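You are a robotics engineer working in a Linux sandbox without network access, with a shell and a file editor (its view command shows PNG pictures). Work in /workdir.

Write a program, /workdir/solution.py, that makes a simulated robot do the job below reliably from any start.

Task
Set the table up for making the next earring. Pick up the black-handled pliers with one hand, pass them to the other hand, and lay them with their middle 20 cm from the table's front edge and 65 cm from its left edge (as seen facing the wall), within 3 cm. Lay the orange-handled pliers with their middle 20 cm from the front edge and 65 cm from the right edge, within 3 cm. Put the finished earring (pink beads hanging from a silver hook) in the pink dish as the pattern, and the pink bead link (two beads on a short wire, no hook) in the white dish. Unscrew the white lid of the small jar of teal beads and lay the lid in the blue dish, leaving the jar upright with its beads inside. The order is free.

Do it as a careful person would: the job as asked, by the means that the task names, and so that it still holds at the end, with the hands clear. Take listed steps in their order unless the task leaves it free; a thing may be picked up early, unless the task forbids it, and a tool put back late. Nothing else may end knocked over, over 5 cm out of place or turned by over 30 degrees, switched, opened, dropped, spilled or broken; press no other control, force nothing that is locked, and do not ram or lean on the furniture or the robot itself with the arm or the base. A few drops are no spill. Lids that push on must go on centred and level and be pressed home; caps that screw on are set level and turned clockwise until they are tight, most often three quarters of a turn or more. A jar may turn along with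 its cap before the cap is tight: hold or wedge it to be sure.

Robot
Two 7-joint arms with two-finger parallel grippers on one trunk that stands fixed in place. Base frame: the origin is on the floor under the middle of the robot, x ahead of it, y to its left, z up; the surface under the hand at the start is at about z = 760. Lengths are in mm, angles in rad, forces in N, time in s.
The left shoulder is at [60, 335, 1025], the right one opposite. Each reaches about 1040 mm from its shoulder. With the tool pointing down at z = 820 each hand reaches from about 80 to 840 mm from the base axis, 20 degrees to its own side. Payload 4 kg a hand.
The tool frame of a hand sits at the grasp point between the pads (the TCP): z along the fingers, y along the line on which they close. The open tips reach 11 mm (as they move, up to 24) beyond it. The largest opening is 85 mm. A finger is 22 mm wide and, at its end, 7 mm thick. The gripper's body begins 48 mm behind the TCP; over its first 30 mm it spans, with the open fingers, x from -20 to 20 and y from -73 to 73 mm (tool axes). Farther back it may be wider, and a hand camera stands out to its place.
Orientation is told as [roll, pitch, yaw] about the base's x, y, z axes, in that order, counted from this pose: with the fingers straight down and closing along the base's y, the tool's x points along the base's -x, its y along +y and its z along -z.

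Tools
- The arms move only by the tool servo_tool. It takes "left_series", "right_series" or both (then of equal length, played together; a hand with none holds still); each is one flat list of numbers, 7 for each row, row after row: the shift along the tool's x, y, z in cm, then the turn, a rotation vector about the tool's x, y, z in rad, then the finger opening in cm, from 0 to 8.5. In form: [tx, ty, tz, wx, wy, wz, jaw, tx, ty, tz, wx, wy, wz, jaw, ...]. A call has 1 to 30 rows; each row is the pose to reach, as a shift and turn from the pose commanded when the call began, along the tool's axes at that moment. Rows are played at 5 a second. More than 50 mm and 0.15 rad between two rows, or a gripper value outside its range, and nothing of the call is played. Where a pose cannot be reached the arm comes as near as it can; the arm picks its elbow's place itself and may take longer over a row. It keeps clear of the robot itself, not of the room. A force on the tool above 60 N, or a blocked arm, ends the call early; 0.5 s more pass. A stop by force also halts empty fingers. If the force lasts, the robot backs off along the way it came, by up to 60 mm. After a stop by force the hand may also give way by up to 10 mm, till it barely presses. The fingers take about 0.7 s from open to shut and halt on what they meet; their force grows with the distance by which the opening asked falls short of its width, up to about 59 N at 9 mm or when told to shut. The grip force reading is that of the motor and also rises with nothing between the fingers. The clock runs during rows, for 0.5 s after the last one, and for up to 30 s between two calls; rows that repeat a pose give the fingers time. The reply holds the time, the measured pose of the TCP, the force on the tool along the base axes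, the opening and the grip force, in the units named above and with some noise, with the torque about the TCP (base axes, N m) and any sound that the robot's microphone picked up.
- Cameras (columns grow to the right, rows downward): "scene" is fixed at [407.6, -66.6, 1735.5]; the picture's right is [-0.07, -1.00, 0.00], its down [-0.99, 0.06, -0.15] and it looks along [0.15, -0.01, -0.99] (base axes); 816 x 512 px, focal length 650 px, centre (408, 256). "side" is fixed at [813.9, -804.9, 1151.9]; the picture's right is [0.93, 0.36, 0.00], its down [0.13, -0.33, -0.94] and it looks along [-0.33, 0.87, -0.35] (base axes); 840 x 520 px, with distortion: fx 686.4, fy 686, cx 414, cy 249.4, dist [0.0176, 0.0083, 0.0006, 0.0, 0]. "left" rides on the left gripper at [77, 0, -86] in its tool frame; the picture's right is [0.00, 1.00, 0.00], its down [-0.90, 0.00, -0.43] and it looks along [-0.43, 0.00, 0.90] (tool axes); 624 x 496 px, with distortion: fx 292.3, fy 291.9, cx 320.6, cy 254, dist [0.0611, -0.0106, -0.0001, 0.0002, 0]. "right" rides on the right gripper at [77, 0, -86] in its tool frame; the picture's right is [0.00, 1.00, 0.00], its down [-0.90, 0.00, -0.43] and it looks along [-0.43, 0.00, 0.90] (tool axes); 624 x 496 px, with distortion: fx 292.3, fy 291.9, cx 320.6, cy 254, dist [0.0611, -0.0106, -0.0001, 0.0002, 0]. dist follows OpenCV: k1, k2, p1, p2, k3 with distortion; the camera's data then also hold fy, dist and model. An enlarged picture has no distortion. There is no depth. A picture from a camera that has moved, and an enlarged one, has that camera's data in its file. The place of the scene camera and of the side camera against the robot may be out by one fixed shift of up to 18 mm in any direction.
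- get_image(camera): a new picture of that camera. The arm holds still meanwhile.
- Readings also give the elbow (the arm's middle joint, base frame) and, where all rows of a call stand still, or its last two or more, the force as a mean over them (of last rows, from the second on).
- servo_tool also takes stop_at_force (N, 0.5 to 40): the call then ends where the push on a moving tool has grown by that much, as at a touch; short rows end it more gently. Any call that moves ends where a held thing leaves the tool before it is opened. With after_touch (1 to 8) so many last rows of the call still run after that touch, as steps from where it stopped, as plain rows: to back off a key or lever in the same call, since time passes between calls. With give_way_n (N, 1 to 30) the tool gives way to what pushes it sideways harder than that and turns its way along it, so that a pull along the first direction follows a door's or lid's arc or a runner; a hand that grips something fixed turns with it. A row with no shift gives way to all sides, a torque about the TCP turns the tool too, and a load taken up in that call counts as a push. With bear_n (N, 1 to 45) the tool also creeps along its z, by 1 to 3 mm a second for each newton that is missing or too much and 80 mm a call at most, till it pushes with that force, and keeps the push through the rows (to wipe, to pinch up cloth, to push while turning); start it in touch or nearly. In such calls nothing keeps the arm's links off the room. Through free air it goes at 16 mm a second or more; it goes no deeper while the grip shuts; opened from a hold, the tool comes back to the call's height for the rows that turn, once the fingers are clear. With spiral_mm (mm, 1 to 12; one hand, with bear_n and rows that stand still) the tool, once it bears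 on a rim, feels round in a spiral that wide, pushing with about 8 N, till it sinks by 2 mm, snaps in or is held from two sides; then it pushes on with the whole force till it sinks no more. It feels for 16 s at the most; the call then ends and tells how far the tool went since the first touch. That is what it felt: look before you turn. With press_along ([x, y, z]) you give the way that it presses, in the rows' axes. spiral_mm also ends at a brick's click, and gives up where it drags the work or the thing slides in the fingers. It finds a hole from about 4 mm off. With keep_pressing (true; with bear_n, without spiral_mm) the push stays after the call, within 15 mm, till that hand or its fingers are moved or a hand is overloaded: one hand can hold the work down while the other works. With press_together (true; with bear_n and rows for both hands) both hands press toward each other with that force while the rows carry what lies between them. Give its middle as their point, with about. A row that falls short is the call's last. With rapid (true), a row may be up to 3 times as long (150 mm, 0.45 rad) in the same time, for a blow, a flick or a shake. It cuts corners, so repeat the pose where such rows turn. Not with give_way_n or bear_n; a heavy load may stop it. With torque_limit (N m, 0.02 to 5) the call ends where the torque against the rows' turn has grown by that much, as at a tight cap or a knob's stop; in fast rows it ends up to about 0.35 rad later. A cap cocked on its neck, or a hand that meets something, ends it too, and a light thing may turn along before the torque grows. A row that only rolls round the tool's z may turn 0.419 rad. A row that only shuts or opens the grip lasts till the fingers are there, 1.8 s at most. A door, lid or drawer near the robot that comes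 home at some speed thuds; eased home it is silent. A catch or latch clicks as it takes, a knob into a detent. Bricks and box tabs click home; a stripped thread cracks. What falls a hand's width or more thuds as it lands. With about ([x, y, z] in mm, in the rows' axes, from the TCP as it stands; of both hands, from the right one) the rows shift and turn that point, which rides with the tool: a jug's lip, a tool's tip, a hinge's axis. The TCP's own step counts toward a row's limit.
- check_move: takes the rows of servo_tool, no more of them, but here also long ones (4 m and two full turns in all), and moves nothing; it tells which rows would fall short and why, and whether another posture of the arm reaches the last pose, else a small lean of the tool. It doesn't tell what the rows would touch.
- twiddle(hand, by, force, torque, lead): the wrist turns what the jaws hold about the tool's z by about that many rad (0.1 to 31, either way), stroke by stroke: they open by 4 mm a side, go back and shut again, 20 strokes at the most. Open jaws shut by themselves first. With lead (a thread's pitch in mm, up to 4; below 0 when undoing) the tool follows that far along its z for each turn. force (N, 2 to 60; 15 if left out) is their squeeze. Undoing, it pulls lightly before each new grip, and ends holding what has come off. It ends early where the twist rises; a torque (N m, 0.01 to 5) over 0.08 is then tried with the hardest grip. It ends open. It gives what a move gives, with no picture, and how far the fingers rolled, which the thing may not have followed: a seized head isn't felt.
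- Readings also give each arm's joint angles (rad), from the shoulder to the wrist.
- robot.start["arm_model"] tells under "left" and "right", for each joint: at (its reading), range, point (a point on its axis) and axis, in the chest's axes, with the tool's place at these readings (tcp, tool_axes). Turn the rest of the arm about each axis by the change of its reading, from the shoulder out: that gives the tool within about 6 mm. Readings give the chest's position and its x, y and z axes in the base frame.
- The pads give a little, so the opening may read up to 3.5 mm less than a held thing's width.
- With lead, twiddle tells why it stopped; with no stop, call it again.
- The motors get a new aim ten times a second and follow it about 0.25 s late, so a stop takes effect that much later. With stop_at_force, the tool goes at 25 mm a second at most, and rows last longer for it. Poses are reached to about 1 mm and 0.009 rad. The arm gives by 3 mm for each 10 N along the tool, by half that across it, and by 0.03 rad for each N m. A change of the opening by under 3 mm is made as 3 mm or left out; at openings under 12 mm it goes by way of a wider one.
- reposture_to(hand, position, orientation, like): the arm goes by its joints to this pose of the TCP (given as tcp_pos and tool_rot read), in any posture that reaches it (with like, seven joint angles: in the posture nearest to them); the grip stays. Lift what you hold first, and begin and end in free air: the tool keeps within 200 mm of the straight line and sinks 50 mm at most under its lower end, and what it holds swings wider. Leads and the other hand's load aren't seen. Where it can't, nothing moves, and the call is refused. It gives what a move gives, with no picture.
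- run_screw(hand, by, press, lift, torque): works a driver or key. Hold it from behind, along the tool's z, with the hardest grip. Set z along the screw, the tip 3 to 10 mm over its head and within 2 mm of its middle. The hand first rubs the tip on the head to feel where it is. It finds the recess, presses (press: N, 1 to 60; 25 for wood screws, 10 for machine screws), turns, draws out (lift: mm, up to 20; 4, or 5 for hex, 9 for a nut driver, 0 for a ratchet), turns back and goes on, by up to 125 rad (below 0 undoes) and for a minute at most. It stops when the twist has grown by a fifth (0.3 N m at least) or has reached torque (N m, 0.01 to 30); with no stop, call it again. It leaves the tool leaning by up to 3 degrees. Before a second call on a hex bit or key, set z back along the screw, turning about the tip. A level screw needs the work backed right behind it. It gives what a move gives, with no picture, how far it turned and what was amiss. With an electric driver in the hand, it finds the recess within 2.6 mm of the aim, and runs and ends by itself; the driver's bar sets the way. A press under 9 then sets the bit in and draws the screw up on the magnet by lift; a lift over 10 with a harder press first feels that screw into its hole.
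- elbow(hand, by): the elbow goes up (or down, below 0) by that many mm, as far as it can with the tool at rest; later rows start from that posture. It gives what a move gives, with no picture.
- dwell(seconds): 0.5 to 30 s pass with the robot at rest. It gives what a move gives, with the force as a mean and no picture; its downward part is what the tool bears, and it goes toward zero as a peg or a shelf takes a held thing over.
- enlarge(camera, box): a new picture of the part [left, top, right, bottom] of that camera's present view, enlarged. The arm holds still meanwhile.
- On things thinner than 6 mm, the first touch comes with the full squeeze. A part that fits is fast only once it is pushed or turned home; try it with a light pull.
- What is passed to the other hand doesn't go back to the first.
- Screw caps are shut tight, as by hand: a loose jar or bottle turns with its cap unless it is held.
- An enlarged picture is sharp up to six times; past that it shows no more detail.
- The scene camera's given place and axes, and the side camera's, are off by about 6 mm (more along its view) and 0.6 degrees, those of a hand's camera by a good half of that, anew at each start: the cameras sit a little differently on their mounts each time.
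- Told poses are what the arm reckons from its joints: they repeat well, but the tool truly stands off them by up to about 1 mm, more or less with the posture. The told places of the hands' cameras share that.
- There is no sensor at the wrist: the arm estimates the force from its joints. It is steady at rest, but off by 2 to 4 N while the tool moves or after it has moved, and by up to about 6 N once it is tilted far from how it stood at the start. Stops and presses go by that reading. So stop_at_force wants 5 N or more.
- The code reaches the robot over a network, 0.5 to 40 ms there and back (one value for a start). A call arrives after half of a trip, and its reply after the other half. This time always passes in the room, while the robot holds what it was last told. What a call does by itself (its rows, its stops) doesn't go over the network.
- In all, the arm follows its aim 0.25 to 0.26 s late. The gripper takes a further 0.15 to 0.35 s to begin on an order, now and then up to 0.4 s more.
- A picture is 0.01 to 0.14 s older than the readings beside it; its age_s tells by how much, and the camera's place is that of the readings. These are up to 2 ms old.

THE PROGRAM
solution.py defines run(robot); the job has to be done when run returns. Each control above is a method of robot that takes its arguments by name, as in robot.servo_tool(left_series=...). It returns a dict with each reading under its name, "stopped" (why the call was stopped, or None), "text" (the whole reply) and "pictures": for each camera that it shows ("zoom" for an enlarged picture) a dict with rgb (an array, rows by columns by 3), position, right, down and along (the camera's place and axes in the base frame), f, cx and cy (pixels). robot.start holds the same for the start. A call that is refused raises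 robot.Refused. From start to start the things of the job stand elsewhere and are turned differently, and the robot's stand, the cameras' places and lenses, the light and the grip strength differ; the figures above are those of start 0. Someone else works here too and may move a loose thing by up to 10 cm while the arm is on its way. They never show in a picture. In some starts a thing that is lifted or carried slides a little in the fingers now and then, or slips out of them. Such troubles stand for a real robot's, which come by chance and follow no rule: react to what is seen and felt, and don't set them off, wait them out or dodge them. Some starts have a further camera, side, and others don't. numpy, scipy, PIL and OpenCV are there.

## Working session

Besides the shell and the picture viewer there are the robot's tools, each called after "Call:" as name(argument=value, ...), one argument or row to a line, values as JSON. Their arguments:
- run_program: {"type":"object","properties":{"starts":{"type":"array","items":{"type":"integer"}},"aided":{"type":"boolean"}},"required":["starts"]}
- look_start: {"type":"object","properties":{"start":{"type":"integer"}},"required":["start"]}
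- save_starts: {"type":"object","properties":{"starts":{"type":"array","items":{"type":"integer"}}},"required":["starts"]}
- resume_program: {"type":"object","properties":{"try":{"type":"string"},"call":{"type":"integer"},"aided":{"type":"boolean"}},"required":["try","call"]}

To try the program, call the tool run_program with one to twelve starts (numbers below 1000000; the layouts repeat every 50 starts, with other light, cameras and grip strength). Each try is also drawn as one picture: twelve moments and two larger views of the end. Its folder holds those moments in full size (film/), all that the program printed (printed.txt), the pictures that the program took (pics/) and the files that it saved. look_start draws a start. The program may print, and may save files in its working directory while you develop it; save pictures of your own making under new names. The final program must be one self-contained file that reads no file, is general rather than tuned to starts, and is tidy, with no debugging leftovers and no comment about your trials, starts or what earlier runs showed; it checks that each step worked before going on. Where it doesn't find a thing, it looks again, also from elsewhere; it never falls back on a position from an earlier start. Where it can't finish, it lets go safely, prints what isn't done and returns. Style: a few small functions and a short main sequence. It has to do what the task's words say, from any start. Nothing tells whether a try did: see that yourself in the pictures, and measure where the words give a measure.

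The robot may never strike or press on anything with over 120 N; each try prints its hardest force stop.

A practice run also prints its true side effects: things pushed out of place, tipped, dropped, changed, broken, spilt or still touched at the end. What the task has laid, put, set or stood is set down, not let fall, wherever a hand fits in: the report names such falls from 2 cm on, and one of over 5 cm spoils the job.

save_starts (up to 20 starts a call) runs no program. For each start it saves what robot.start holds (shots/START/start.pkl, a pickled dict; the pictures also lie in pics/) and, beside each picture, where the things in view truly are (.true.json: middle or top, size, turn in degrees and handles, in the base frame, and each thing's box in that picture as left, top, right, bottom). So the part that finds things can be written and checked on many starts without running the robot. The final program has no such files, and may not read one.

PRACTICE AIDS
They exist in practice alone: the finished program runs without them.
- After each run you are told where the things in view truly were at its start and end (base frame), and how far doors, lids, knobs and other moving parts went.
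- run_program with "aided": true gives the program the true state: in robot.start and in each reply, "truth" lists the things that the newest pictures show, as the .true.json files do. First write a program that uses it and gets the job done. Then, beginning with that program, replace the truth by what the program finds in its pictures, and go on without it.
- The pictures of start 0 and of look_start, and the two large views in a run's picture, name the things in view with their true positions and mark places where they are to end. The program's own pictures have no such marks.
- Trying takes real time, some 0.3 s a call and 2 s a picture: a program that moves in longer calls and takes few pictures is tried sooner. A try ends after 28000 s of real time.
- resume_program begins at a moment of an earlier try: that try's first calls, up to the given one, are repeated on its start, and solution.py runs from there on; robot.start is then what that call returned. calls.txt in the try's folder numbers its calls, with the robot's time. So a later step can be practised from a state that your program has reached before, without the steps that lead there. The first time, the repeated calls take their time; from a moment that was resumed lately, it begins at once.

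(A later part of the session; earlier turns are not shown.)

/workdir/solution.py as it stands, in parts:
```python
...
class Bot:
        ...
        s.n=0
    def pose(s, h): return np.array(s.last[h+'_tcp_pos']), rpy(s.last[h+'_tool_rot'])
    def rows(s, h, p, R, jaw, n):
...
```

View /workdir/view/a.png

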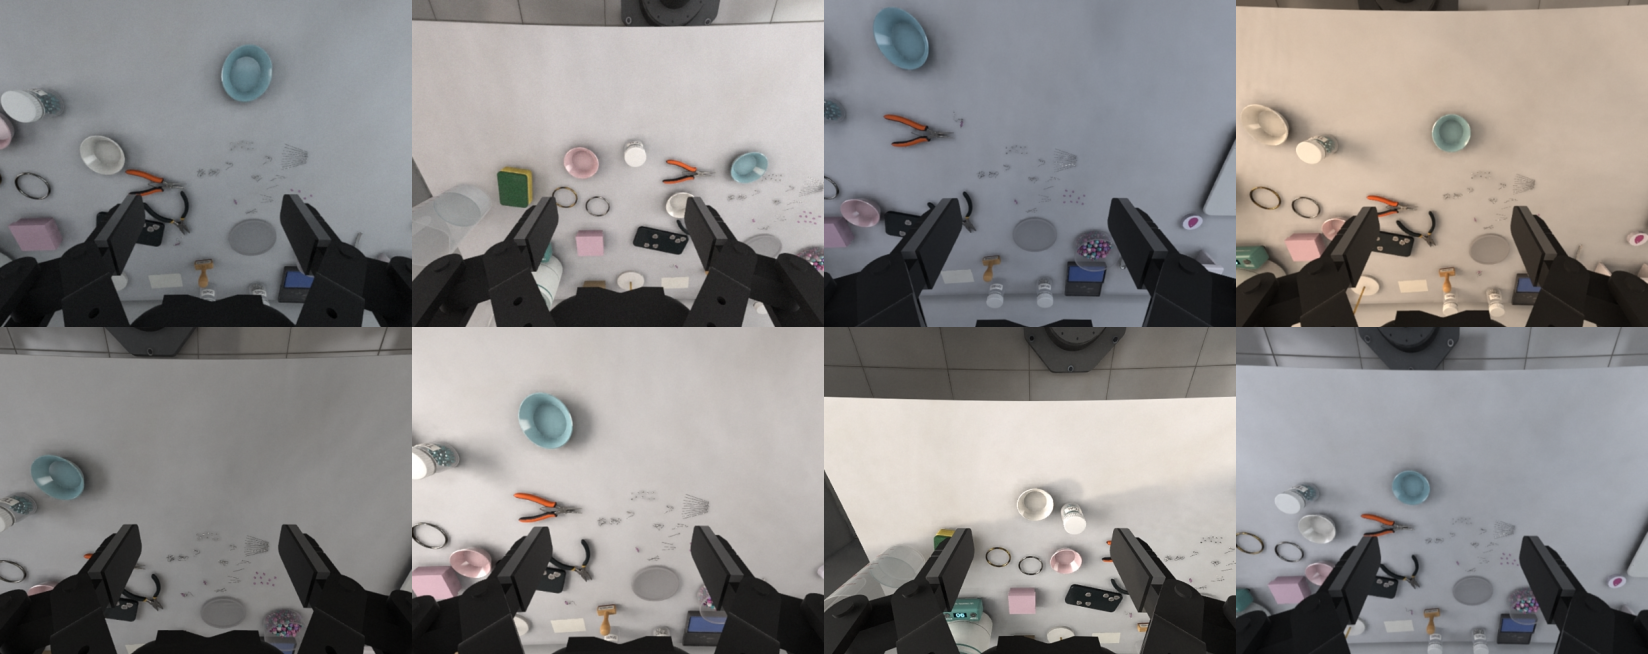

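```bash
cd /workdir/dev; cat > p1_motion.py <<'E'
"""Sets the table up for the next earring. Lengths in mm, angles in rad, base frame."""
import itertools

import cv2
import numpy as np
from scipy import ndimage
from scipy.optimize import least_squares, minimize
from scipy.spatial.transform import Rotation

TABLE = 760.0
UP = np.array([0.0, 0.0, 1.0])
UPPER_ARM, FOREARM, WRIST_TO_TCP = 420.8, 314.3, 309.5
JOINT_LIMITS = np.array([3.05, 2.2, 3.05, 2.53, 3.05, 2.04, 3.05])
FINGERS_DOWN = np.diag([1.0, -1.0, -1.0])
OPEN = 85.0


class Trouble(Exception):
    """A step went wrong in a way that a fresh look and another try may mend."""


# ---------------------------------------------------------------- geometry

def unit(angle):
    return np.array([np.cos(angle), np.sin(angle)])


def bearing(v):
    return np.arctan2(v[1], v[0])


def wrap(angle):
    return (angle + np.pi) % (2 * np.pi) - np.pi


def above(xy, height):
    """The points at this height over the table."""
    xy = np.asarray(xy, float)[..., :2]
    return np.concatenate([xy, np.broadcast_to(TABLE + height, xy.shape[:-1])[..., None]], -1)


def attitude(heading, tilt, roll=0.0):
    """Tool axes with the camera's side facing `heading` and the fingers leaning that way by `tilt`."""
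    return Rotation.from_euler("ZYX", [heading, -tilt, roll]).as_matrix() @ FINGERS_DOWN


def angles_of(axes):
    return Rotation.from_matrix(axes @ FINGERS_DOWN).as_euler("ZYX") * [1, -1, 1]


def tip_reach(opening):
    """How far the fingertips stand beyond the TCP."""
    return np.sqrt(57.15 ** 2 - (opening / 2 - 5.6) ** 2) - 32.85


# ---------------------------------------------------------------- arms

class Arm:
    def __init__(self, robot, name, readings):
        self.robot, self.name, self.readings = robot, name, readings
        self.side = 1 if name == "left" else -1
        self.shoulder = np.array([60.0, 335.0 * self.side, 1025.0])
        self.jaw = OPEN
        self.mount = np.zeros(4)

    def read(self, what):
        return np.array(self.readings[f"{self.name}_{what}"])

    @property
    def position(self):
        return self.read("tcp_pos")

    @property
    def axes(self):
        return Rotation.from_euler("xyz", self.read("tool_rot")).as_matrix() @ np.diag([-1.0, 1.0, -1.0])

    def outward(self, point):
        return bearing(point[:2] - self.shoulder[:2])

    def stretch(self, position, axes):
        """Distance from the shoulder to the wrist."""
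        return np.linalg.norm(position - WRIST_TO_TCP * axes[:, 2] - self.shoulder)

    def posture(self, position, axes):
        """Joint angles for this pose with the elbow up and far from the limits, and the room left."""
        span = self.stretch(position, axes)
        if not 260 < span < UPPER_ARM + FOREARM - 8:
            return None, -1.0
        line = (position - WRIST_TO_TCP * axes[:, 2] - self.shoulder) / span
        out = np.cross(UP, line) / np.hypot(*line[:2])
        along = (span ** 2 + UPPER_ARM ** 2 - FOREARM ** 2) / (2 * span)
        options = []
        for swivel in (0.3, 0.7, -0.1):
            off = np.cos(swivel) * np.cross(line, out) + np.sin(swivel) * self.side * out
            elbow = along * line + np.sqrt(UPPER_ARM ** 2 - along ** 2) * off
            upper, fore, hinge = elbow / UPPER_ARM, (span * line - elbow) / FOREARM, np.cross(off, line)
            frames = [np.stack([np.cross(hinge, z), hinge, z], 1) for z in (upper, fore)]
            first, last = Rotation.from_matrix([frames[0], frames[1].T @ axes * [-1, -1, 1]]).as_euler("ZYZ")
            for wrist in (last, wrap(last * [1, -1, 1] + [np.pi, 0, np.pi])):
                options.append(np.r_[first, np.arccos(upper @ fore), wrist])
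        room = [min(np.min(JOINT_LIMITS - np.abs(q)), 0.6) - 0.01 * k for k, q in enumerate(options)]
        signs = [-self.side, 1, self.side, 1, self.side, 1, self.side]
        return options[int(np.argmax(room))] * signs, max(room)

    def rows(self, poses):
        """servo_tool's rows for (position, axes, opening) triples."""
        here, axes = self.position, self.axes
        rows = [np.r_[axes.T @ (p - here) / 10, Rotation.from_matrix(axes.T @ a).as_rotvec(), jaw / 10]
                for p, a, jaw in poses]
        return {f"{self.name}_series": np.concatenate(rows).tolist()}

    def line(self, position, axes, step, winding=0):
        """Poses on the straight way to this one, at most `step` apart."""
        start, first = self.position, angles_of(self.axes)
        turn = wrap(angles_of(axes) - first) + [2 * np.pi * winding, 0, 0]
        sweep = np.linalg.norm(turn)
        count = int(max(np.linalg.norm(position - start) / step, sweep / 0.13)) + 1
        return [(start + t * (position - start), attitude(*(first + t * turn)), self.jaw)
                for t in np.arange(1, count + 1) / count]

    def play(self, poses, **options):
        """Moves through the poses; gives the reason of an early stop, or None."""
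        for k in range(0, len(poses), 22):
            reply = self.robot.servo_tool(**self.rows(poses[k:k + 22]), **options)
            self.readings.update(reply)
            if reply["stopped"]:
                return reply["stopped"]
        return None

    def move(self, position, axes=None, step=30.0, **options):
        poses = self.line(position, self.axes if axes is None else axes, step)
        return self.play(poses + poses[-1:], **options)

    def grip(self, opening):
        self.jaw = opening
        self.play([(self.position, self.axes, opening)] * 3)
        return float(self.read("opening"))

    def in_reach(self, poses):
        return "fall short" not in self.robot.check_move(**self.rows(poses))["text"]

    def travel(self, position, axes, then=()):
        """Goes through free air to a pose from which the poses `then` can follow."""
        sequel = [(p, a, self.jaw) for p, a in then]
        for winding in (0, -np.sign(wrap(angles_of(axes)[0] - angles_of(self.axes)[0]))):
            poses = self.line(position, axes, 40.0, winding)
            if self.in_reach(poses[::-1][::len(poses) // 20 + 1][::-1] + sequel):
                return self.play(poses + poses[-1:])
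        joints, _ = self.posture(position, axes)
        if joints is None:
            raise Trouble("out of reach")
        print('DEV reposture', self.name, np.round(joints, 2))
        rpy = Rotation.from_matrix(axes * [-1, 1, -1]).as_euler("xyz")
        self.readings.update(self.robot.reposture_to(hand=self.name, position=position.tolist(),
                                                     orientation=rpy.tolist(), like=joints.tolist()))
        return self.readings["stopped"]
E
cat > gather.py <<'E'

import pickle
def project(c, P):
    d = np.array(P,float)-c['position']
    z = d@c['along']; x = d@c['right']/z; y = d@c['down']/z
    k = c.get('dist',[0,0,0,0,0]); r2 = x*x+y*y; g = 1+k[0]*r2+k[1]*r2*r2
    return np.stack([c['cx']+c['f']*x*g, c['cy']+c.get('fy',c['f'])*y*g],-1)
def run(robot):
    rd = dict(robot.start)
    arms = {h: Arm(robot, h, rd) for h in ('left','right')}
    data = {}; T = {}
    def note(r):
        for t in r.get('truth', []):
            if not any(t.get('centre') == x.get('centre') for x in T.get(t['name'], [])): T.setdefault(t['name'], []).append(t)
    note(robot.start)
    def pic(name, cam, box=None):
        r = robot.get_image(camera=cam) if box is None else robot.enlarge(camera=cam, box=[int(b) for b in box])
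        note(r)
        p = dict(r['pictures'][cam if box is None else 'zoom'])
        out = dict(p); out['rgb'] = cv2.imencode('.png', p['rgb'])[1]
        out['cam'] = cam
        if cam in arms: out['tcp'] = arms[cam].position; out['axes'] = arms[cam].axes; out['opening'] = float(arms[cam].read('opening'))
        data[name] = out
        return p
    def go(a, p, R):
        s = a.travel(np.array(p, float), R)
        print(a.name, np.round(p), np.round(a.position - p, 1), s, a.read('joint angles'), np.round(a.posture(np.array(p, float), R)[0], 2), a.read('elbow'), rd['clock'])
    def park(a):
        go(a, [430, 50 + 520*a.side, 1040], attitude(a.side*1.2, .44))
    def look(a, xy, height=220, ahead=70):
        xy = np.array(xy[:2], float); h = a.outward(xy); R = attitude(h, .44)
        cam = above(xy - ahead*unit(h), height)
        go(a, cam - R @ [77, 0, -86], R)
    top = np.array(T['work table'][0]['top'])
    for a in arms.values():
        park(a); pic('park_'+a.name, a.name)
        R = attitude(a.side*np.pi/2, .44)
        go(a, above(top[:2] + [-290, a.side*690], 260) - R @ [77, 0, -86], R)
        rd.update(robot.dwell(seconds=.5))
        p = pic('corner_'+a.name, a.name)
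        for s in (-1, 1):
            u, v = project(p, a.position + a.axes @ [0, 42.6*s, 11])
            pic('finger_%s%d' % (a.name, s), a.name, [u-52, v-45, u+52, v+37])
        park(a)
    pic('scene', 'scene')
    for i in range(3):
        for j in range(3):
            pic('tile%d%d' % (i, j), 'scene', [j*258, i*162, j*258+300, i*162+188])
    L, Rr = arms['left'], arms['right']
    if 'bead drop' not in T:
        look(L, top[:2] + [250, 0], 300); p = pic('far', 'left'); pic('farz', 'left', [160, 60, 460, 300])
    for nm, key, half in (('bead link','link',45), ('bead drop','earring',45), ('flat-nose pliers','black',120)):
        if nm not in T: print('MISSING', nm); continue
        c = np.array(T[nm][0]['centre'], float)
        look(L, c); p = pic(key, 'left')
        u, v = project(p, c); r = half*292/230
        pic(key+'_z', 'left', [u-r*1.25, max(0, v-r), u+r*1.25, v+r])
    look(L, top[:2] + [-200, 100]); pic('goal_black', 'left')
    park(L)
    for nm, key, half in (('round-nose pliers','orange',110), ('jar lid','jar',60)):
        c = np.array(T[nm][0]['centre'], float)
        look(Rr, c); p = pic(key, 'right')
        u, v = project(p, c); r = half*292/230
        pic(key+'_z', 'right', [u-r*1.25, max(0, v-r), u+r*1.25, v+r])
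    look(Rr, top[:2] + [-200, -100]); pic('goal_orange', 'right')
    pickle.dump((data, T), open('data.pkl', 'wb'))
    print([ (k, T[k][0]['centre']) for k in ('bead drop','bead earring') if k in T])
E
cat p1_motion.py gather.py > ../solution.py; df -h /workdir | tail -1
```

```text
/dev/vda        252G  1.7G   80G   3% /
```

Call:
run_program(
  starts=[1,2],
  aided=true,
)

```text
start 1: the program crashed; ended at 45 s after 52 calls; force stops 0; side effects: none; picture: runs/005_start1/film.png
truly, at the start (base frame, mm): flat-nose pliers middle [739.0, 86.0, 765.0], turned -90.0 degrees; work table top [650.0, 150.0, 760.0], turned -90.0 degrees; round-nose pliers middle [658.0, 74.0, 766.0], turned -90.0 degrees; sorting dish middle [521.0, -198.0, 772.0], turned 88.0 degrees; bead link middle [694.0, 246.0, 763.0], turned 114.0 degrees; sorting dish middle [573.0, -14.0, 772.0], turned 175.0 degrees; teal bead jar middle [480.0, -90.0, 789.0], turned -90.0 degrees; sorting dish middle [435.0, 249.0, 772.0], turned -96.0 degrees; jar lid middle [480.0, -90.0, 815.0], turned -90.0 degrees; ear hook middle [605.0, 226.0, 761.0], turned -29.0 degrees; ear hook middle [620.0, 169.0, 761.0], turned -166.0 degrees; ear hook middle [592.0, 305.0, 761.0], turned -35.0 degrees; round-nose pliers handle middle [632.0, 70.0, 766.0], turned to -0.0 degrees (shut 0.0, open 15.0); head pin middle [572.0, 364.0, 761.0], turned 164.0 degrees; head pin middle [589.0, 363.0, 761.0], turned -178.0 degrees; flat-nose pliers handle middle [734.0, 125.0, 764.0], turned to -0.0 degrees (shut 0.0, open 24.0)
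truly, at the end (base frame, mm): flat-nose pliers middle [739.0, 86.0, 765.0], turned -90.0 degrees; work table top [650.0, 150.0, 760.0], turned -90.0 degrees; round-nose pliers middle [658.0, 74.0, 766.0], turned -90.0 degrees; bead earring middle [813.0, 113.0, 761.0], turned 107.0 degrees; sorting dish middle [521.0, -198.0, 772.0], turned 88.0 degrees; bead link middle [694.0, 246.0, 763.0], turned 114.0 degrees; sorting dish middle [573.0, -14.0, 772.0], turned 175.0 degrees; teal bead jar middle [480.0, -90.0, 789.0], turned -90.0 degrees; sorting dish middle [435.0, 249.0, 772.0], turned -96.0 degrees; round-nose pliers handle middle [632.0, 70.0, 766.0], turned to -0.0 degrees (shut 0.0, open 15.0); ear hook middle [620.0, 169.0, 761.0], turned -166.0 degrees; ear hook middle [621.0, 170.0, 761.0], turned 9.0 degrees; ear hook middle [620.0, 195.0, 761.0], turned -92.0 degrees; ear hook middle [621.0, 200.0, 761.0], turned -5.0 degrees; flat-nose pliers handle middle [734.0, 125.0, 764.0], turned to -0.0 degrees (shut 0.0, open 24.0); ear hook middle [605.0, 226.0, 761.0], turned -29.0 degrees
truly, parts that move: round-nose pliers handle turns from 0 (shut) to 15 (open) degrees: -0 at the start, -0 to -0 on the way, -0 at the end; flat-nose pliers handle turns from 0 (shut) to 24 (open) degrees: -0 at the start, -0 to -0 on the way, -0 at the end; kitchen scale tare button slides from 0 (shut) to 2 (open) mm: -0 at the start, -0 to -0 on the way, -0 at the end; cleaner start key slides from 0 (shut) to 2 (open) mm: -0 at the start, -0 to -0 on the way, -0 at the end; cleaner time key slides from 0 (shut) to 2 (open) mm: -0 at the start, -0 to -0 on the way, -0 at the end; bottom middle findings cabinet drawer slides from 0 (shut) to 117 (open) mm: 0 at the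 start, 0 to 0 on the way, 0 at the end; bead drop turns from -125 (shut) to 125 (open) degrees: -101.7 at the start, -101.7 to -101.7 on the way, -101.7 at the end
DEV reposture left [-1.28  0.25 -1.16  1.85  0.7   1.06 -1.35]
left [ 430  570 1040] [-0.5  0.   0.1] None [-1.196  0.251 -1.031  1.826  0.695  1.031 -1.314] [-1.28  0.25 -1.16  1.85  0.7   1.06 -1.35] [  88.1  426.  1434.1] 12.1
left [360. 807. 909.] [-1.1 -0.3 -1.3] None [-1.3    0.646 -0.691  1.702  1.019  0.859 -1.473] [-1.2   0.58 -0.53  1.73  0.91  0.78 -1.42] [ 120.1  571.9 1362.9] 14.5
left [ 430  570 1040] [0.3 0.  0.8] None [-1.208  0.26  -1.052  1.819  0.702  1.044 -1.325] [-1.28  0.25 -1.16  1.85  0.7   1.06 -1.35] [  89.   429.  1432.9] 17.9
DEV reposture right [-1.14  0.23 -1.32  1.9   0.71  1.18 -1.64]
right [ 430 -470 1040] [0.2 0.2 0.3] None [-1.049  0.236 -1.183  1.869  0.71   1.162 -1.593] [-1.14  0.23 -1.32  1.9   0.71  1.18 -1.64] [  98.2 -415.1 1435.1] 30.7
right [ 360. -507.  909.] [-0.1 -0.1 -0.7] None [-0.873  0.401 -0.922  2.182  0.963  0.99  -2.257] [-0.82  0.35 -0.87  2.21  0.91  0.95 -2.23] [ 156.8 -457.9 1414. ] 32.3
right [ 430 -470 1040] [0.5 0.1 0. ] None [-1.035  0.232 -1.166  1.868  0.707  1.161 -1.595] [-1.14  0.23 -1.32  1.9   0.71  1.18 -1.64] [  99.1 -413.  1436.1] 35.0
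left [799. 172. 949.] [ 0.1 -0.2 -0.4] None [-0.145  1.073 -1.105  0.913  1.094  1.154 -0.466] [ 0.07  0.88 -0.37  0.94  0.37  0.93 -0.19] [ 422.1  391.9 1230.9] 39.3
left [592. 260. 869.] [-0.5 -0.8  0.1] None [-0.545  0.789 -1.054  1.92   1.328  0.698 -1.112] [-0.25  0.57 -0.55  1.94  0.91  0.38 -0.83] [ 308.1  490.1 1324.9] 41.5
left [724. 133. 869.] [0.9 0.6 0.3] None [-0.197  1.051 -1.056  1.335  1.22   0.92  -0.744] [ 0.08  0.82 -0.4   1.36  0.53  0.61 -0.38] [ 414.  409. 1239.] 43.4
left [642. 121. 869.] [0.  0.7 0.7] None [-0.25   0.937 -1.072  1.637  1.283  0.827 -0.932] [ 0.06  0.69 -0.46  1.65  0.67  0.48 -0.56] [ 382.9  420.8 1278.9] 44.8
Traceback (most recent call last):
  File "solution.py", line 214, in run
    look(L, top[:2] + [-200, 100]); pic('goal_black', 'left')
    ~~~~^^^^^^^^^^^^^^^^^^^^^^^^^^
  File "solution.py", line 189, in look
    go(a, cam - R @ [77, 0, -86], R)
    ~~^^^^^^^^^^^^^^^^^^^^^^^^^^^^^^
  File "solution.py", line 182, in go
    s = a.travel(np.array(p, float), R)
  File "solution.py", line 151, in travel
    raise Trouble("out of reach")
<run_path>.Trouble: out of reach

start 2: the program crashed; ended at 49 s after 48 calls; force stops 0; side effects: none; picture: runs/005_start2/film.png
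truly, at the start (base frame, mm): flat-nose pliers middle [739.0, -14.0, 765.0], turned -90.0 degrees; work table top [650.0, 50.0, 760.0], turned -90.0 degrees; round-nose pliers middle [557.0, -52.0, 766.0], turned -90.0 degrees; sorting dish middle [512.0, -313.0, 772.0], turned 108.0 degrees; bead link middle [694.0, 146.0, 763.0], turned 114.0 degrees; sorting dish middle [632.0, -64.0, 772.0], turned 172.0 degrees; teal bead jar middle [480.0, -190.0, 789.0], turned -90.0 degrees; sorting dish middle [524.0, 77.0, 772.0], turned 8.0 degrees; ear hook middle [593.0, 205.0, 761.0], turned -35.0 degrees; jar lid middle [480.0, -190.0, 815.0], turned -90.0 degrees; ear hook middle [605.0, 126.0, 761.0], turned -29.0 degrees; ear hook middle [633.0, 187.0, 761.0], turned -151.0 degrees; ear hook middle [637.0, 191.0, 761.0], turned -1.0 degrees; ear hook middle [621.0, 100.0, 761.0], turned -5.0 degrees; ear hook middle [620.0, 95.0, 761.0], turned -92.0 degrees; ear hook middle [621.0, 69.0, 761.0], turned 9.0 degrees
truly, at the end (base frame, mm): flat-nose pliers middle [739.0, -14.0, 765.0], turned -90.0 degrees; work table top [650.0, 50.0, 760.0], turned -90.0 degrees; round-nose pliers middle [557.0, -52.0, 766.0], turned -90.0 degrees; sorting dish middle [512.0, -313.0, 772.0], turned 108.0 degrees; bead link middle [694.0, 146.0, 763.0], turned 114.0 degrees; sorting dish middle [632.0, -64.0, 772.0], turned 172.0 degrees; teal bead jar middle [480.0, -190.0, 789.0], turned -90.0 degrees; sorting dish middle [524.0, 77.0, 772.0], turned 8.0 degrees; spacer bead middle [563.0, 153.0, 762.0], turned 95.0 degrees; ear hook middle [593.0, 205.0, 761.0], turned -35.0 degrees; head pin middle [585.0, 266.0, 761.0], turned 178.0 degrees; head pin middle [589.0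, 263.0, 761.0], turned -178.0 degrees; ear hook middle [605.0, 126.0, 761.0], turned -29.0 degrees; ear hook middle [633.0, 187.0, 761.0], turned -151.0 degrees; ear hook middle [637.0, 191.0, 761.0], turned -1.0 degrees; ear hook middle [621.0, 100.0, 761.0], turned -5.0 degrees
truly, parts that move: round-nose pliers handle turns from 0 (shut) to 15 (open) degrees: -0 at the start, -0 to -0 on the way, -0 at the end; kitchen scale tare button slides from 0 (shut) to 2 (open) mm: -0 at the start, -0 to -0 on the way, -0 at the end; cleaner time key slides from 0 (shut) to 2 (open) mm: -0 at the start, -0 to -0 on the way, -0 at the end; cleaner start key slides from 0 (shut) to 2 (open) mm: -0 at the start, -0 to -0 on the way, -0 at the end; bottom middle findings cabinet drawer slides from 0 (shut) to 117 (open) mm: 0 at the start, 0 to 0 on the way, 0 at the end; flat-nose pliers handle turns from 0 (shut) to 24 (open) degrees: -0 at the start, -0 to -0 on the way, -0 at the end; bottom left findings cabinet drawer slides from 0 (shut) to 117 (open) mm: 0 at the start, 0 to 0 on the way, 0 at the end; middle middle findings cabinet drawer slides from 0 (shut) to 117 (open) mm: 0 at the start, 0 to 0 on the way, 0 at the end
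47  0.232 -1.175  1.868  0.705  1.161 -1.59 ] [-1.14  0.23 -1.32  1.9   0.71  1.18 -1.64] [  97.8 -414.  1436. ] 29.9
right [ 360. -607.  909.] [ 0.   0.4 -0.5] None [-1.112  0.447 -0.866  2.1    1.047  0.904 -1.998] [-1.04  0.39 -0.78  2.12  0.99  0.86 -1.97] [ 132.1 -493.1 1406.1] 31.9
right [ 430 -470 1040] [1.1 0.5 0.2] None [-1.045  0.239 -1.187  1.869  0.721  1.168 -1.616] [-1.14  0.23 -1.32  1.9   0.71  1.18 -1.64] [  99.  -416.2 1435. ] 35.1
left [802.  83. 949.] [-1.1  0.3 -2.8] None [ 0.028  1.131 -1.117  0.75   1.11   1.206 -0.387] [ 0.21  0.96 -0.35  0.76  0.35  1.02 -0.15] [ 438.   327.9 1209. ] 40.6
left [595. 175. 869.] [ 0.6 -0.6 -1.2] None [-0.374  0.838 -1.066  1.852  1.339  0.745 -1.087] [-0.07  0.6  -0.53  1.87  0.84  0.4  -0.75] [ 344.   451.1 1311.1] 43.6
MISSING bead drop
left [647.  33. 869.] [-0.2 -0.1  0.5] None [-0.073  1.009 -1.084  1.478  1.264  0.897 -0.841] [ 0.22  0.76 -0.43  1.5   0.59  0.55 -0.45] [ 411.1  365.  1254. ] 45.4
Traceback (most recent call last):
  File "solution.py", line 214, in run
    look(L, top[:2] + [-200, 100]); pic('goal_black', 'left')
    ~~~~^^^^^^^^^^^^^^^^^^^^^^^^^^
  File "solution.py", line 189, in look
    go(a, cam - R @ [77, 0, -86], R)
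    ~~^^^^^^^^^^^^^^^^^^^^^^^^^^^^^^
  File "solution.py", line 183, in go
    print(a.name, np.round(p), np.round(a.position - p, 1), s, a.read('joint angles'), np.round(a.posture(np.array(p, float), R)[0], 2), a.read('elbow'), rd['clock'])
                                                                                       ~~~~~~~~^^^^^^^^^^^^^^^^^^^^^^^^^^^^^^^^^^^^^^^^
TypeError: unsupported operand type(s) for *: 'NoneType' and 'float'
```

```bash
cd /workdir/dev; python3 - <<'E'
s=open('p1_motion.py').read()
s=s.replace('''        return "fall short" not in self.robot.check_move(**self.rows(poses))["text"]''','''        text = self.robot.check_move(**self.rows(poses))["text"]
        if "fall short" in text: log('check', self.name, text)  #DEV
        return "fall short" not in text''')
s=s.replace("print('DEV reposture', self.name, np.round(joints, 2))","log('reposture', self.name, np.round(joints, 2))  #DEV")
s=s.replace('''class Trouble''','''def log(*a):  #DEV
    print(*a, file=open('log.txt', 'a'))  #DEV


class Trouble''')
open('p1_motion.py','w').write(s)
s=open('gather.py').read()
s=s.replace('''        print(a.name, np.round(p), np.round(a.position - p, 1), s, a.read('joint angles'), np.round(a.posture(np.array(p, float), R)[0], 2), a.read('elbow'), rd['clock'])''','''        log(a.name, np.round(p), np.round(a.position - p, 1), s, a.read('joint angles'), a.read('elbow'), rd['clock'])''')
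s=s.replace('''        xy = np.array(xy[:2], float); h = a.outward(xy); R = attitude(h, .44)
        cam = above(xy - ahead*unit(h), height)
        go(a, cam - R @ [77, 0, -86], R)''','''        xy = np.array(xy[:2], float); h = a.outward(xy)
        for tilt in (.17, .35, .5, .7):
            R = attitude(h, tilt)
            p = above(xy, 0) - height*(R @ [-.174, 0, .985]) - R @ [77, 0, -86]
            if a.posture(p, R)[1] > .1: break
        go(a, p, R)''')
s=s.replace("look(L, top[:2] + [250, 0], 300); p = pic('far', 'left'); pic('farz', 'left', [160, 60, 460, 300])","""for y in (0, 200, -200):
            look(L, top[:2] + [200 if y>=0 else 100, y], 250); p = pic('far%d'%y, 'left'); pic('farz%d'%y, 'left', [160, 60, 460, 300])
            if 'bead drop' in T or 'bead earring' in T: break
    if 'bead drop' not in T and 'bead earring' in T: T['bead drop'] = T['bead earring']""")
s=s.replace("print([ (k","log([ (k")
open('gather.py','w').write(s)
E
cat p1_motion.py gather.py > ../solution.py
```

```text
(no output)
```

Call:
run_program(
  starts=[16],
  aided=true,
)

```text
start 16: the program ran to its end; ended at 58 s after 66 calls; force stops 0; side effects: none; picture: runs/006_start16/film.png
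truly, at the start (base frame, mm): flat-nose pliers middle [839.0, 86.0, 765.0], turned -90.0 degrees; work table top [750.0, 150.0, 760.0], turned -90.0 degrees; round-nose pliers middle [712.0, 65.0, 766.0], turned -90.0 degrees; bead earring middle [934.0, 108.0, 761.0], turned -169.0 degrees; sorting dish middle [717.0, -95.0, 772.0], turned -86.0 degrees; bead link middle [794.0, 246.0, 763.0], turned 114.0 degrees; sorting dish middle [554.0, -172.0, 772.0], turned -89.0 degrees; teal bead jar middle [580.0, -90.0, 789.0], turned -90.0 degrees; sorting dish middle [509.0, 313.0, 772.0], turned -119.0 degrees; jar lid middle [580.0, -90.0, 815.0], turned -90.0 degrees; ear hook middle [692.0, 305.0, 761.0], turned -35.0 degrees; head pin middle [668.0, 364.0, 761.0], turned 160.0 degrees; head pin middle [672.0, 364.0, 761.0], turned 164.0 degrees; head pin middle [676.0, 363.0, 761.0], turned 169.0 degrees; head pin middle [681.0, 364.0, 761.0], turned 174.0 degrees; ear hook middle [705.0, 226.0, 761.0], turned -29.0 degrees
truly, at the end (base frame, mm): flat-nose pliers middle [839.0, 86.0, 765.0], turned -90.0 degrees; work table top [750.0, 150.0, 760.0], turned -90.0 degrees; round-nose pliers middle [712.0, 65.0, 766.0], turned -90.0 degrees; bead earring middle [934.0, 108.0, 761.0], turned -169.0 degrees; sorting dish middle [717.0, -95.0, 772.0], turned -86.0 degrees; bead link middle [794.0, 246.0, 763.0], turned 114.0 degrees; sorting dish middle [554.0, -172.0, 772.0], turned -89.0 degrees; teal bead jar middle [580.0, -90.0, 789.0], turned -90.0 degrees; sorting dish middle [509.0, 313.0, 772.0], turned -119.0 degrees; jar lid middle [580.0, -90.0, 815.0], turned -90.0 degrees; round-nose pliers handle middle [686.0, 61.0, 766.0], turned to -0.0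 degrees (shut 0.0, open 15.0); ear hook middle [720.0, 169.0, 761.0], turned -166.0 degrees; spacer bead middle [654.0, 244.0, 762.0], turned -131.0 degrees; ear hook middle [720.0, 195.0, 761.0], turned -92.0 degrees; spacer bead middle [651.0, 253.0, 762.0], turned -39.0 degrees; ear hook middle [721.0, 200.0, 761.0], turned -5.0 degrees
truly, parts that move: kitchen scale tare button slides from 0 (shut) to 2 (open) mm: -0 at the start, -0 to -0 on the way, -0 at the end; flat-nose pliers handle turns from 0 (shut) to 24 (open) degrees: -0 at the start, -0 to -0 on the way, -0 at the end; bead drop turns from -125 (shut) to 125 (open) degrees: -101.7 at the start, -101.7 to -101.7 on the way, -101.7 at the end; pin end turns from 0 (shut) to 85 (open) degrees: -0 at the start, -0 to -0 on the way, -0 at the end; pin end turns from 0 (shut) to 85 (open) degrees: 0 at the start, 0 to 0 on the way, 0 at the end; pin end turns from 0 (shut) to 85 (open) degrees: 0 at the start, 0 to 0 on the way, 0 at the end; round-nose pliers handle turns from 0 (shut) to 15 (open) degrees: -0 at the start, -0 to -0 on the way, -0 at the end; hook eye turns from 0 (shut) to 70 (open) degrees: -0 at the start, -0 to -0 on the way, -0 at the end
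```

```bash
cd /workdir; cut -c1-220 runs/006*/log.txt | head -12
```

```text
check left left hand would fall short: row 8, 9, 10, 11, 12, 13, 14, 15, 16 (row 8: joint 6, 7 at its end (1 is at the shoulder); short by 20.0 mm and 0.122 rad; another posture of the arm reaches the last pose)
check left left hand would fall short: row 13, 14, 15, 16, 17 (row 13: joint 6, 7 at its end (1 is at the shoulder); short by 8.0 mm and 2.269 rad; another posture of the arm reaches the last pose)
reposture left [-1.28  0.25 -1.16  1.85  0.7   1.06 -1.35]
left [ 430  570 1040] [0.  0.6 0.1] None [-1.206  0.267 -1.051  1.813  0.7    1.052 -1.318] [  89.9  432.  1432.2] 12.0
left [460. 807. 909.] [ 1.1 -0.4  0.9] None [-1.091  0.782 -0.689  1.433  1.016  1.028 -1.497] [ 188.9  593.9 1326.1] 14.2
left [ 430  570 1040] [-0.2 -0.3 -0.7] None [-1.19   0.253 -1.028  1.824  0.695  1.035 -1.312] [  89.   425.9 1434. ] 17.6
check right right hand would fall short: row 9, 10, 11, 12, 13, 14, 15, 16 (row 9: joint 6, 7 at its end (1 is at the shoulder); short by 11.0 mm and 0.07 rad; another posture of the arm reaches the last pose)
check right right hand would fall short: row 13, 14, 15, 16, 17 (row 13: joint 6, 7 at its end (1 is at the shoulder); short by 7.0 mm and 1.937 rad; another posture of the arm reaches the last pose)
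reposture right [-1.14  0.23 -1.32  1.9   0.71  1.18 -1.64]
right [ 430 -470 1040] [-0.1  0.  -0.5] None [-1.058  0.239 -1.192  1.871  0.712  1.162 -1.595] [  97.9 -415.9 1435. ] 30.2
right [ 460. -507.  909.] [ 0.2 -0.1  0.5] None [-0.663  0.571 -0.799  1.883  0.97   1.126 -2.201] [ 232.1 -473.2 1381.2] 31.8
right [ 430 -470 1040] [-0.2  0.4 -0.3] None [-1.04   0.225 -1.166  1.876  0.705  1.148 -1.602] [  97.3 -411.1 1436. ] 34.5
```

```bash
cd /workdir/dev; python3 - <<'E'
s=open('p1_motion.py').read()
old=s[s.index("        here, axes = self.position, self.axes\n        rows"):s.index("    def line(")]
new='''        here, axes = self.position, self.axes
        rows, turn = [], np.zeros(3)
        for p, a, jaw in poses:
            short = Rotation.from_matrix(axes.T @ a).as_rotvec()
            long = short * (1 - 2 * np.pi / max(np.linalg.norm(short), 1e-9))
            turn = min(short, long, key=lambda v: np.linalg.norm(v - turn))
            rows += [*(axes.T @ (p - here) / 10), *turn, jaw / 10]
        return {f"{self.name}_series": [float(v) for v in rows]}

'''
open('p1_motion.py','w').write(s.replace(old,new))
E
cat p1_motion.py gather.py > ../solution.py
```

```text
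(no output)
```

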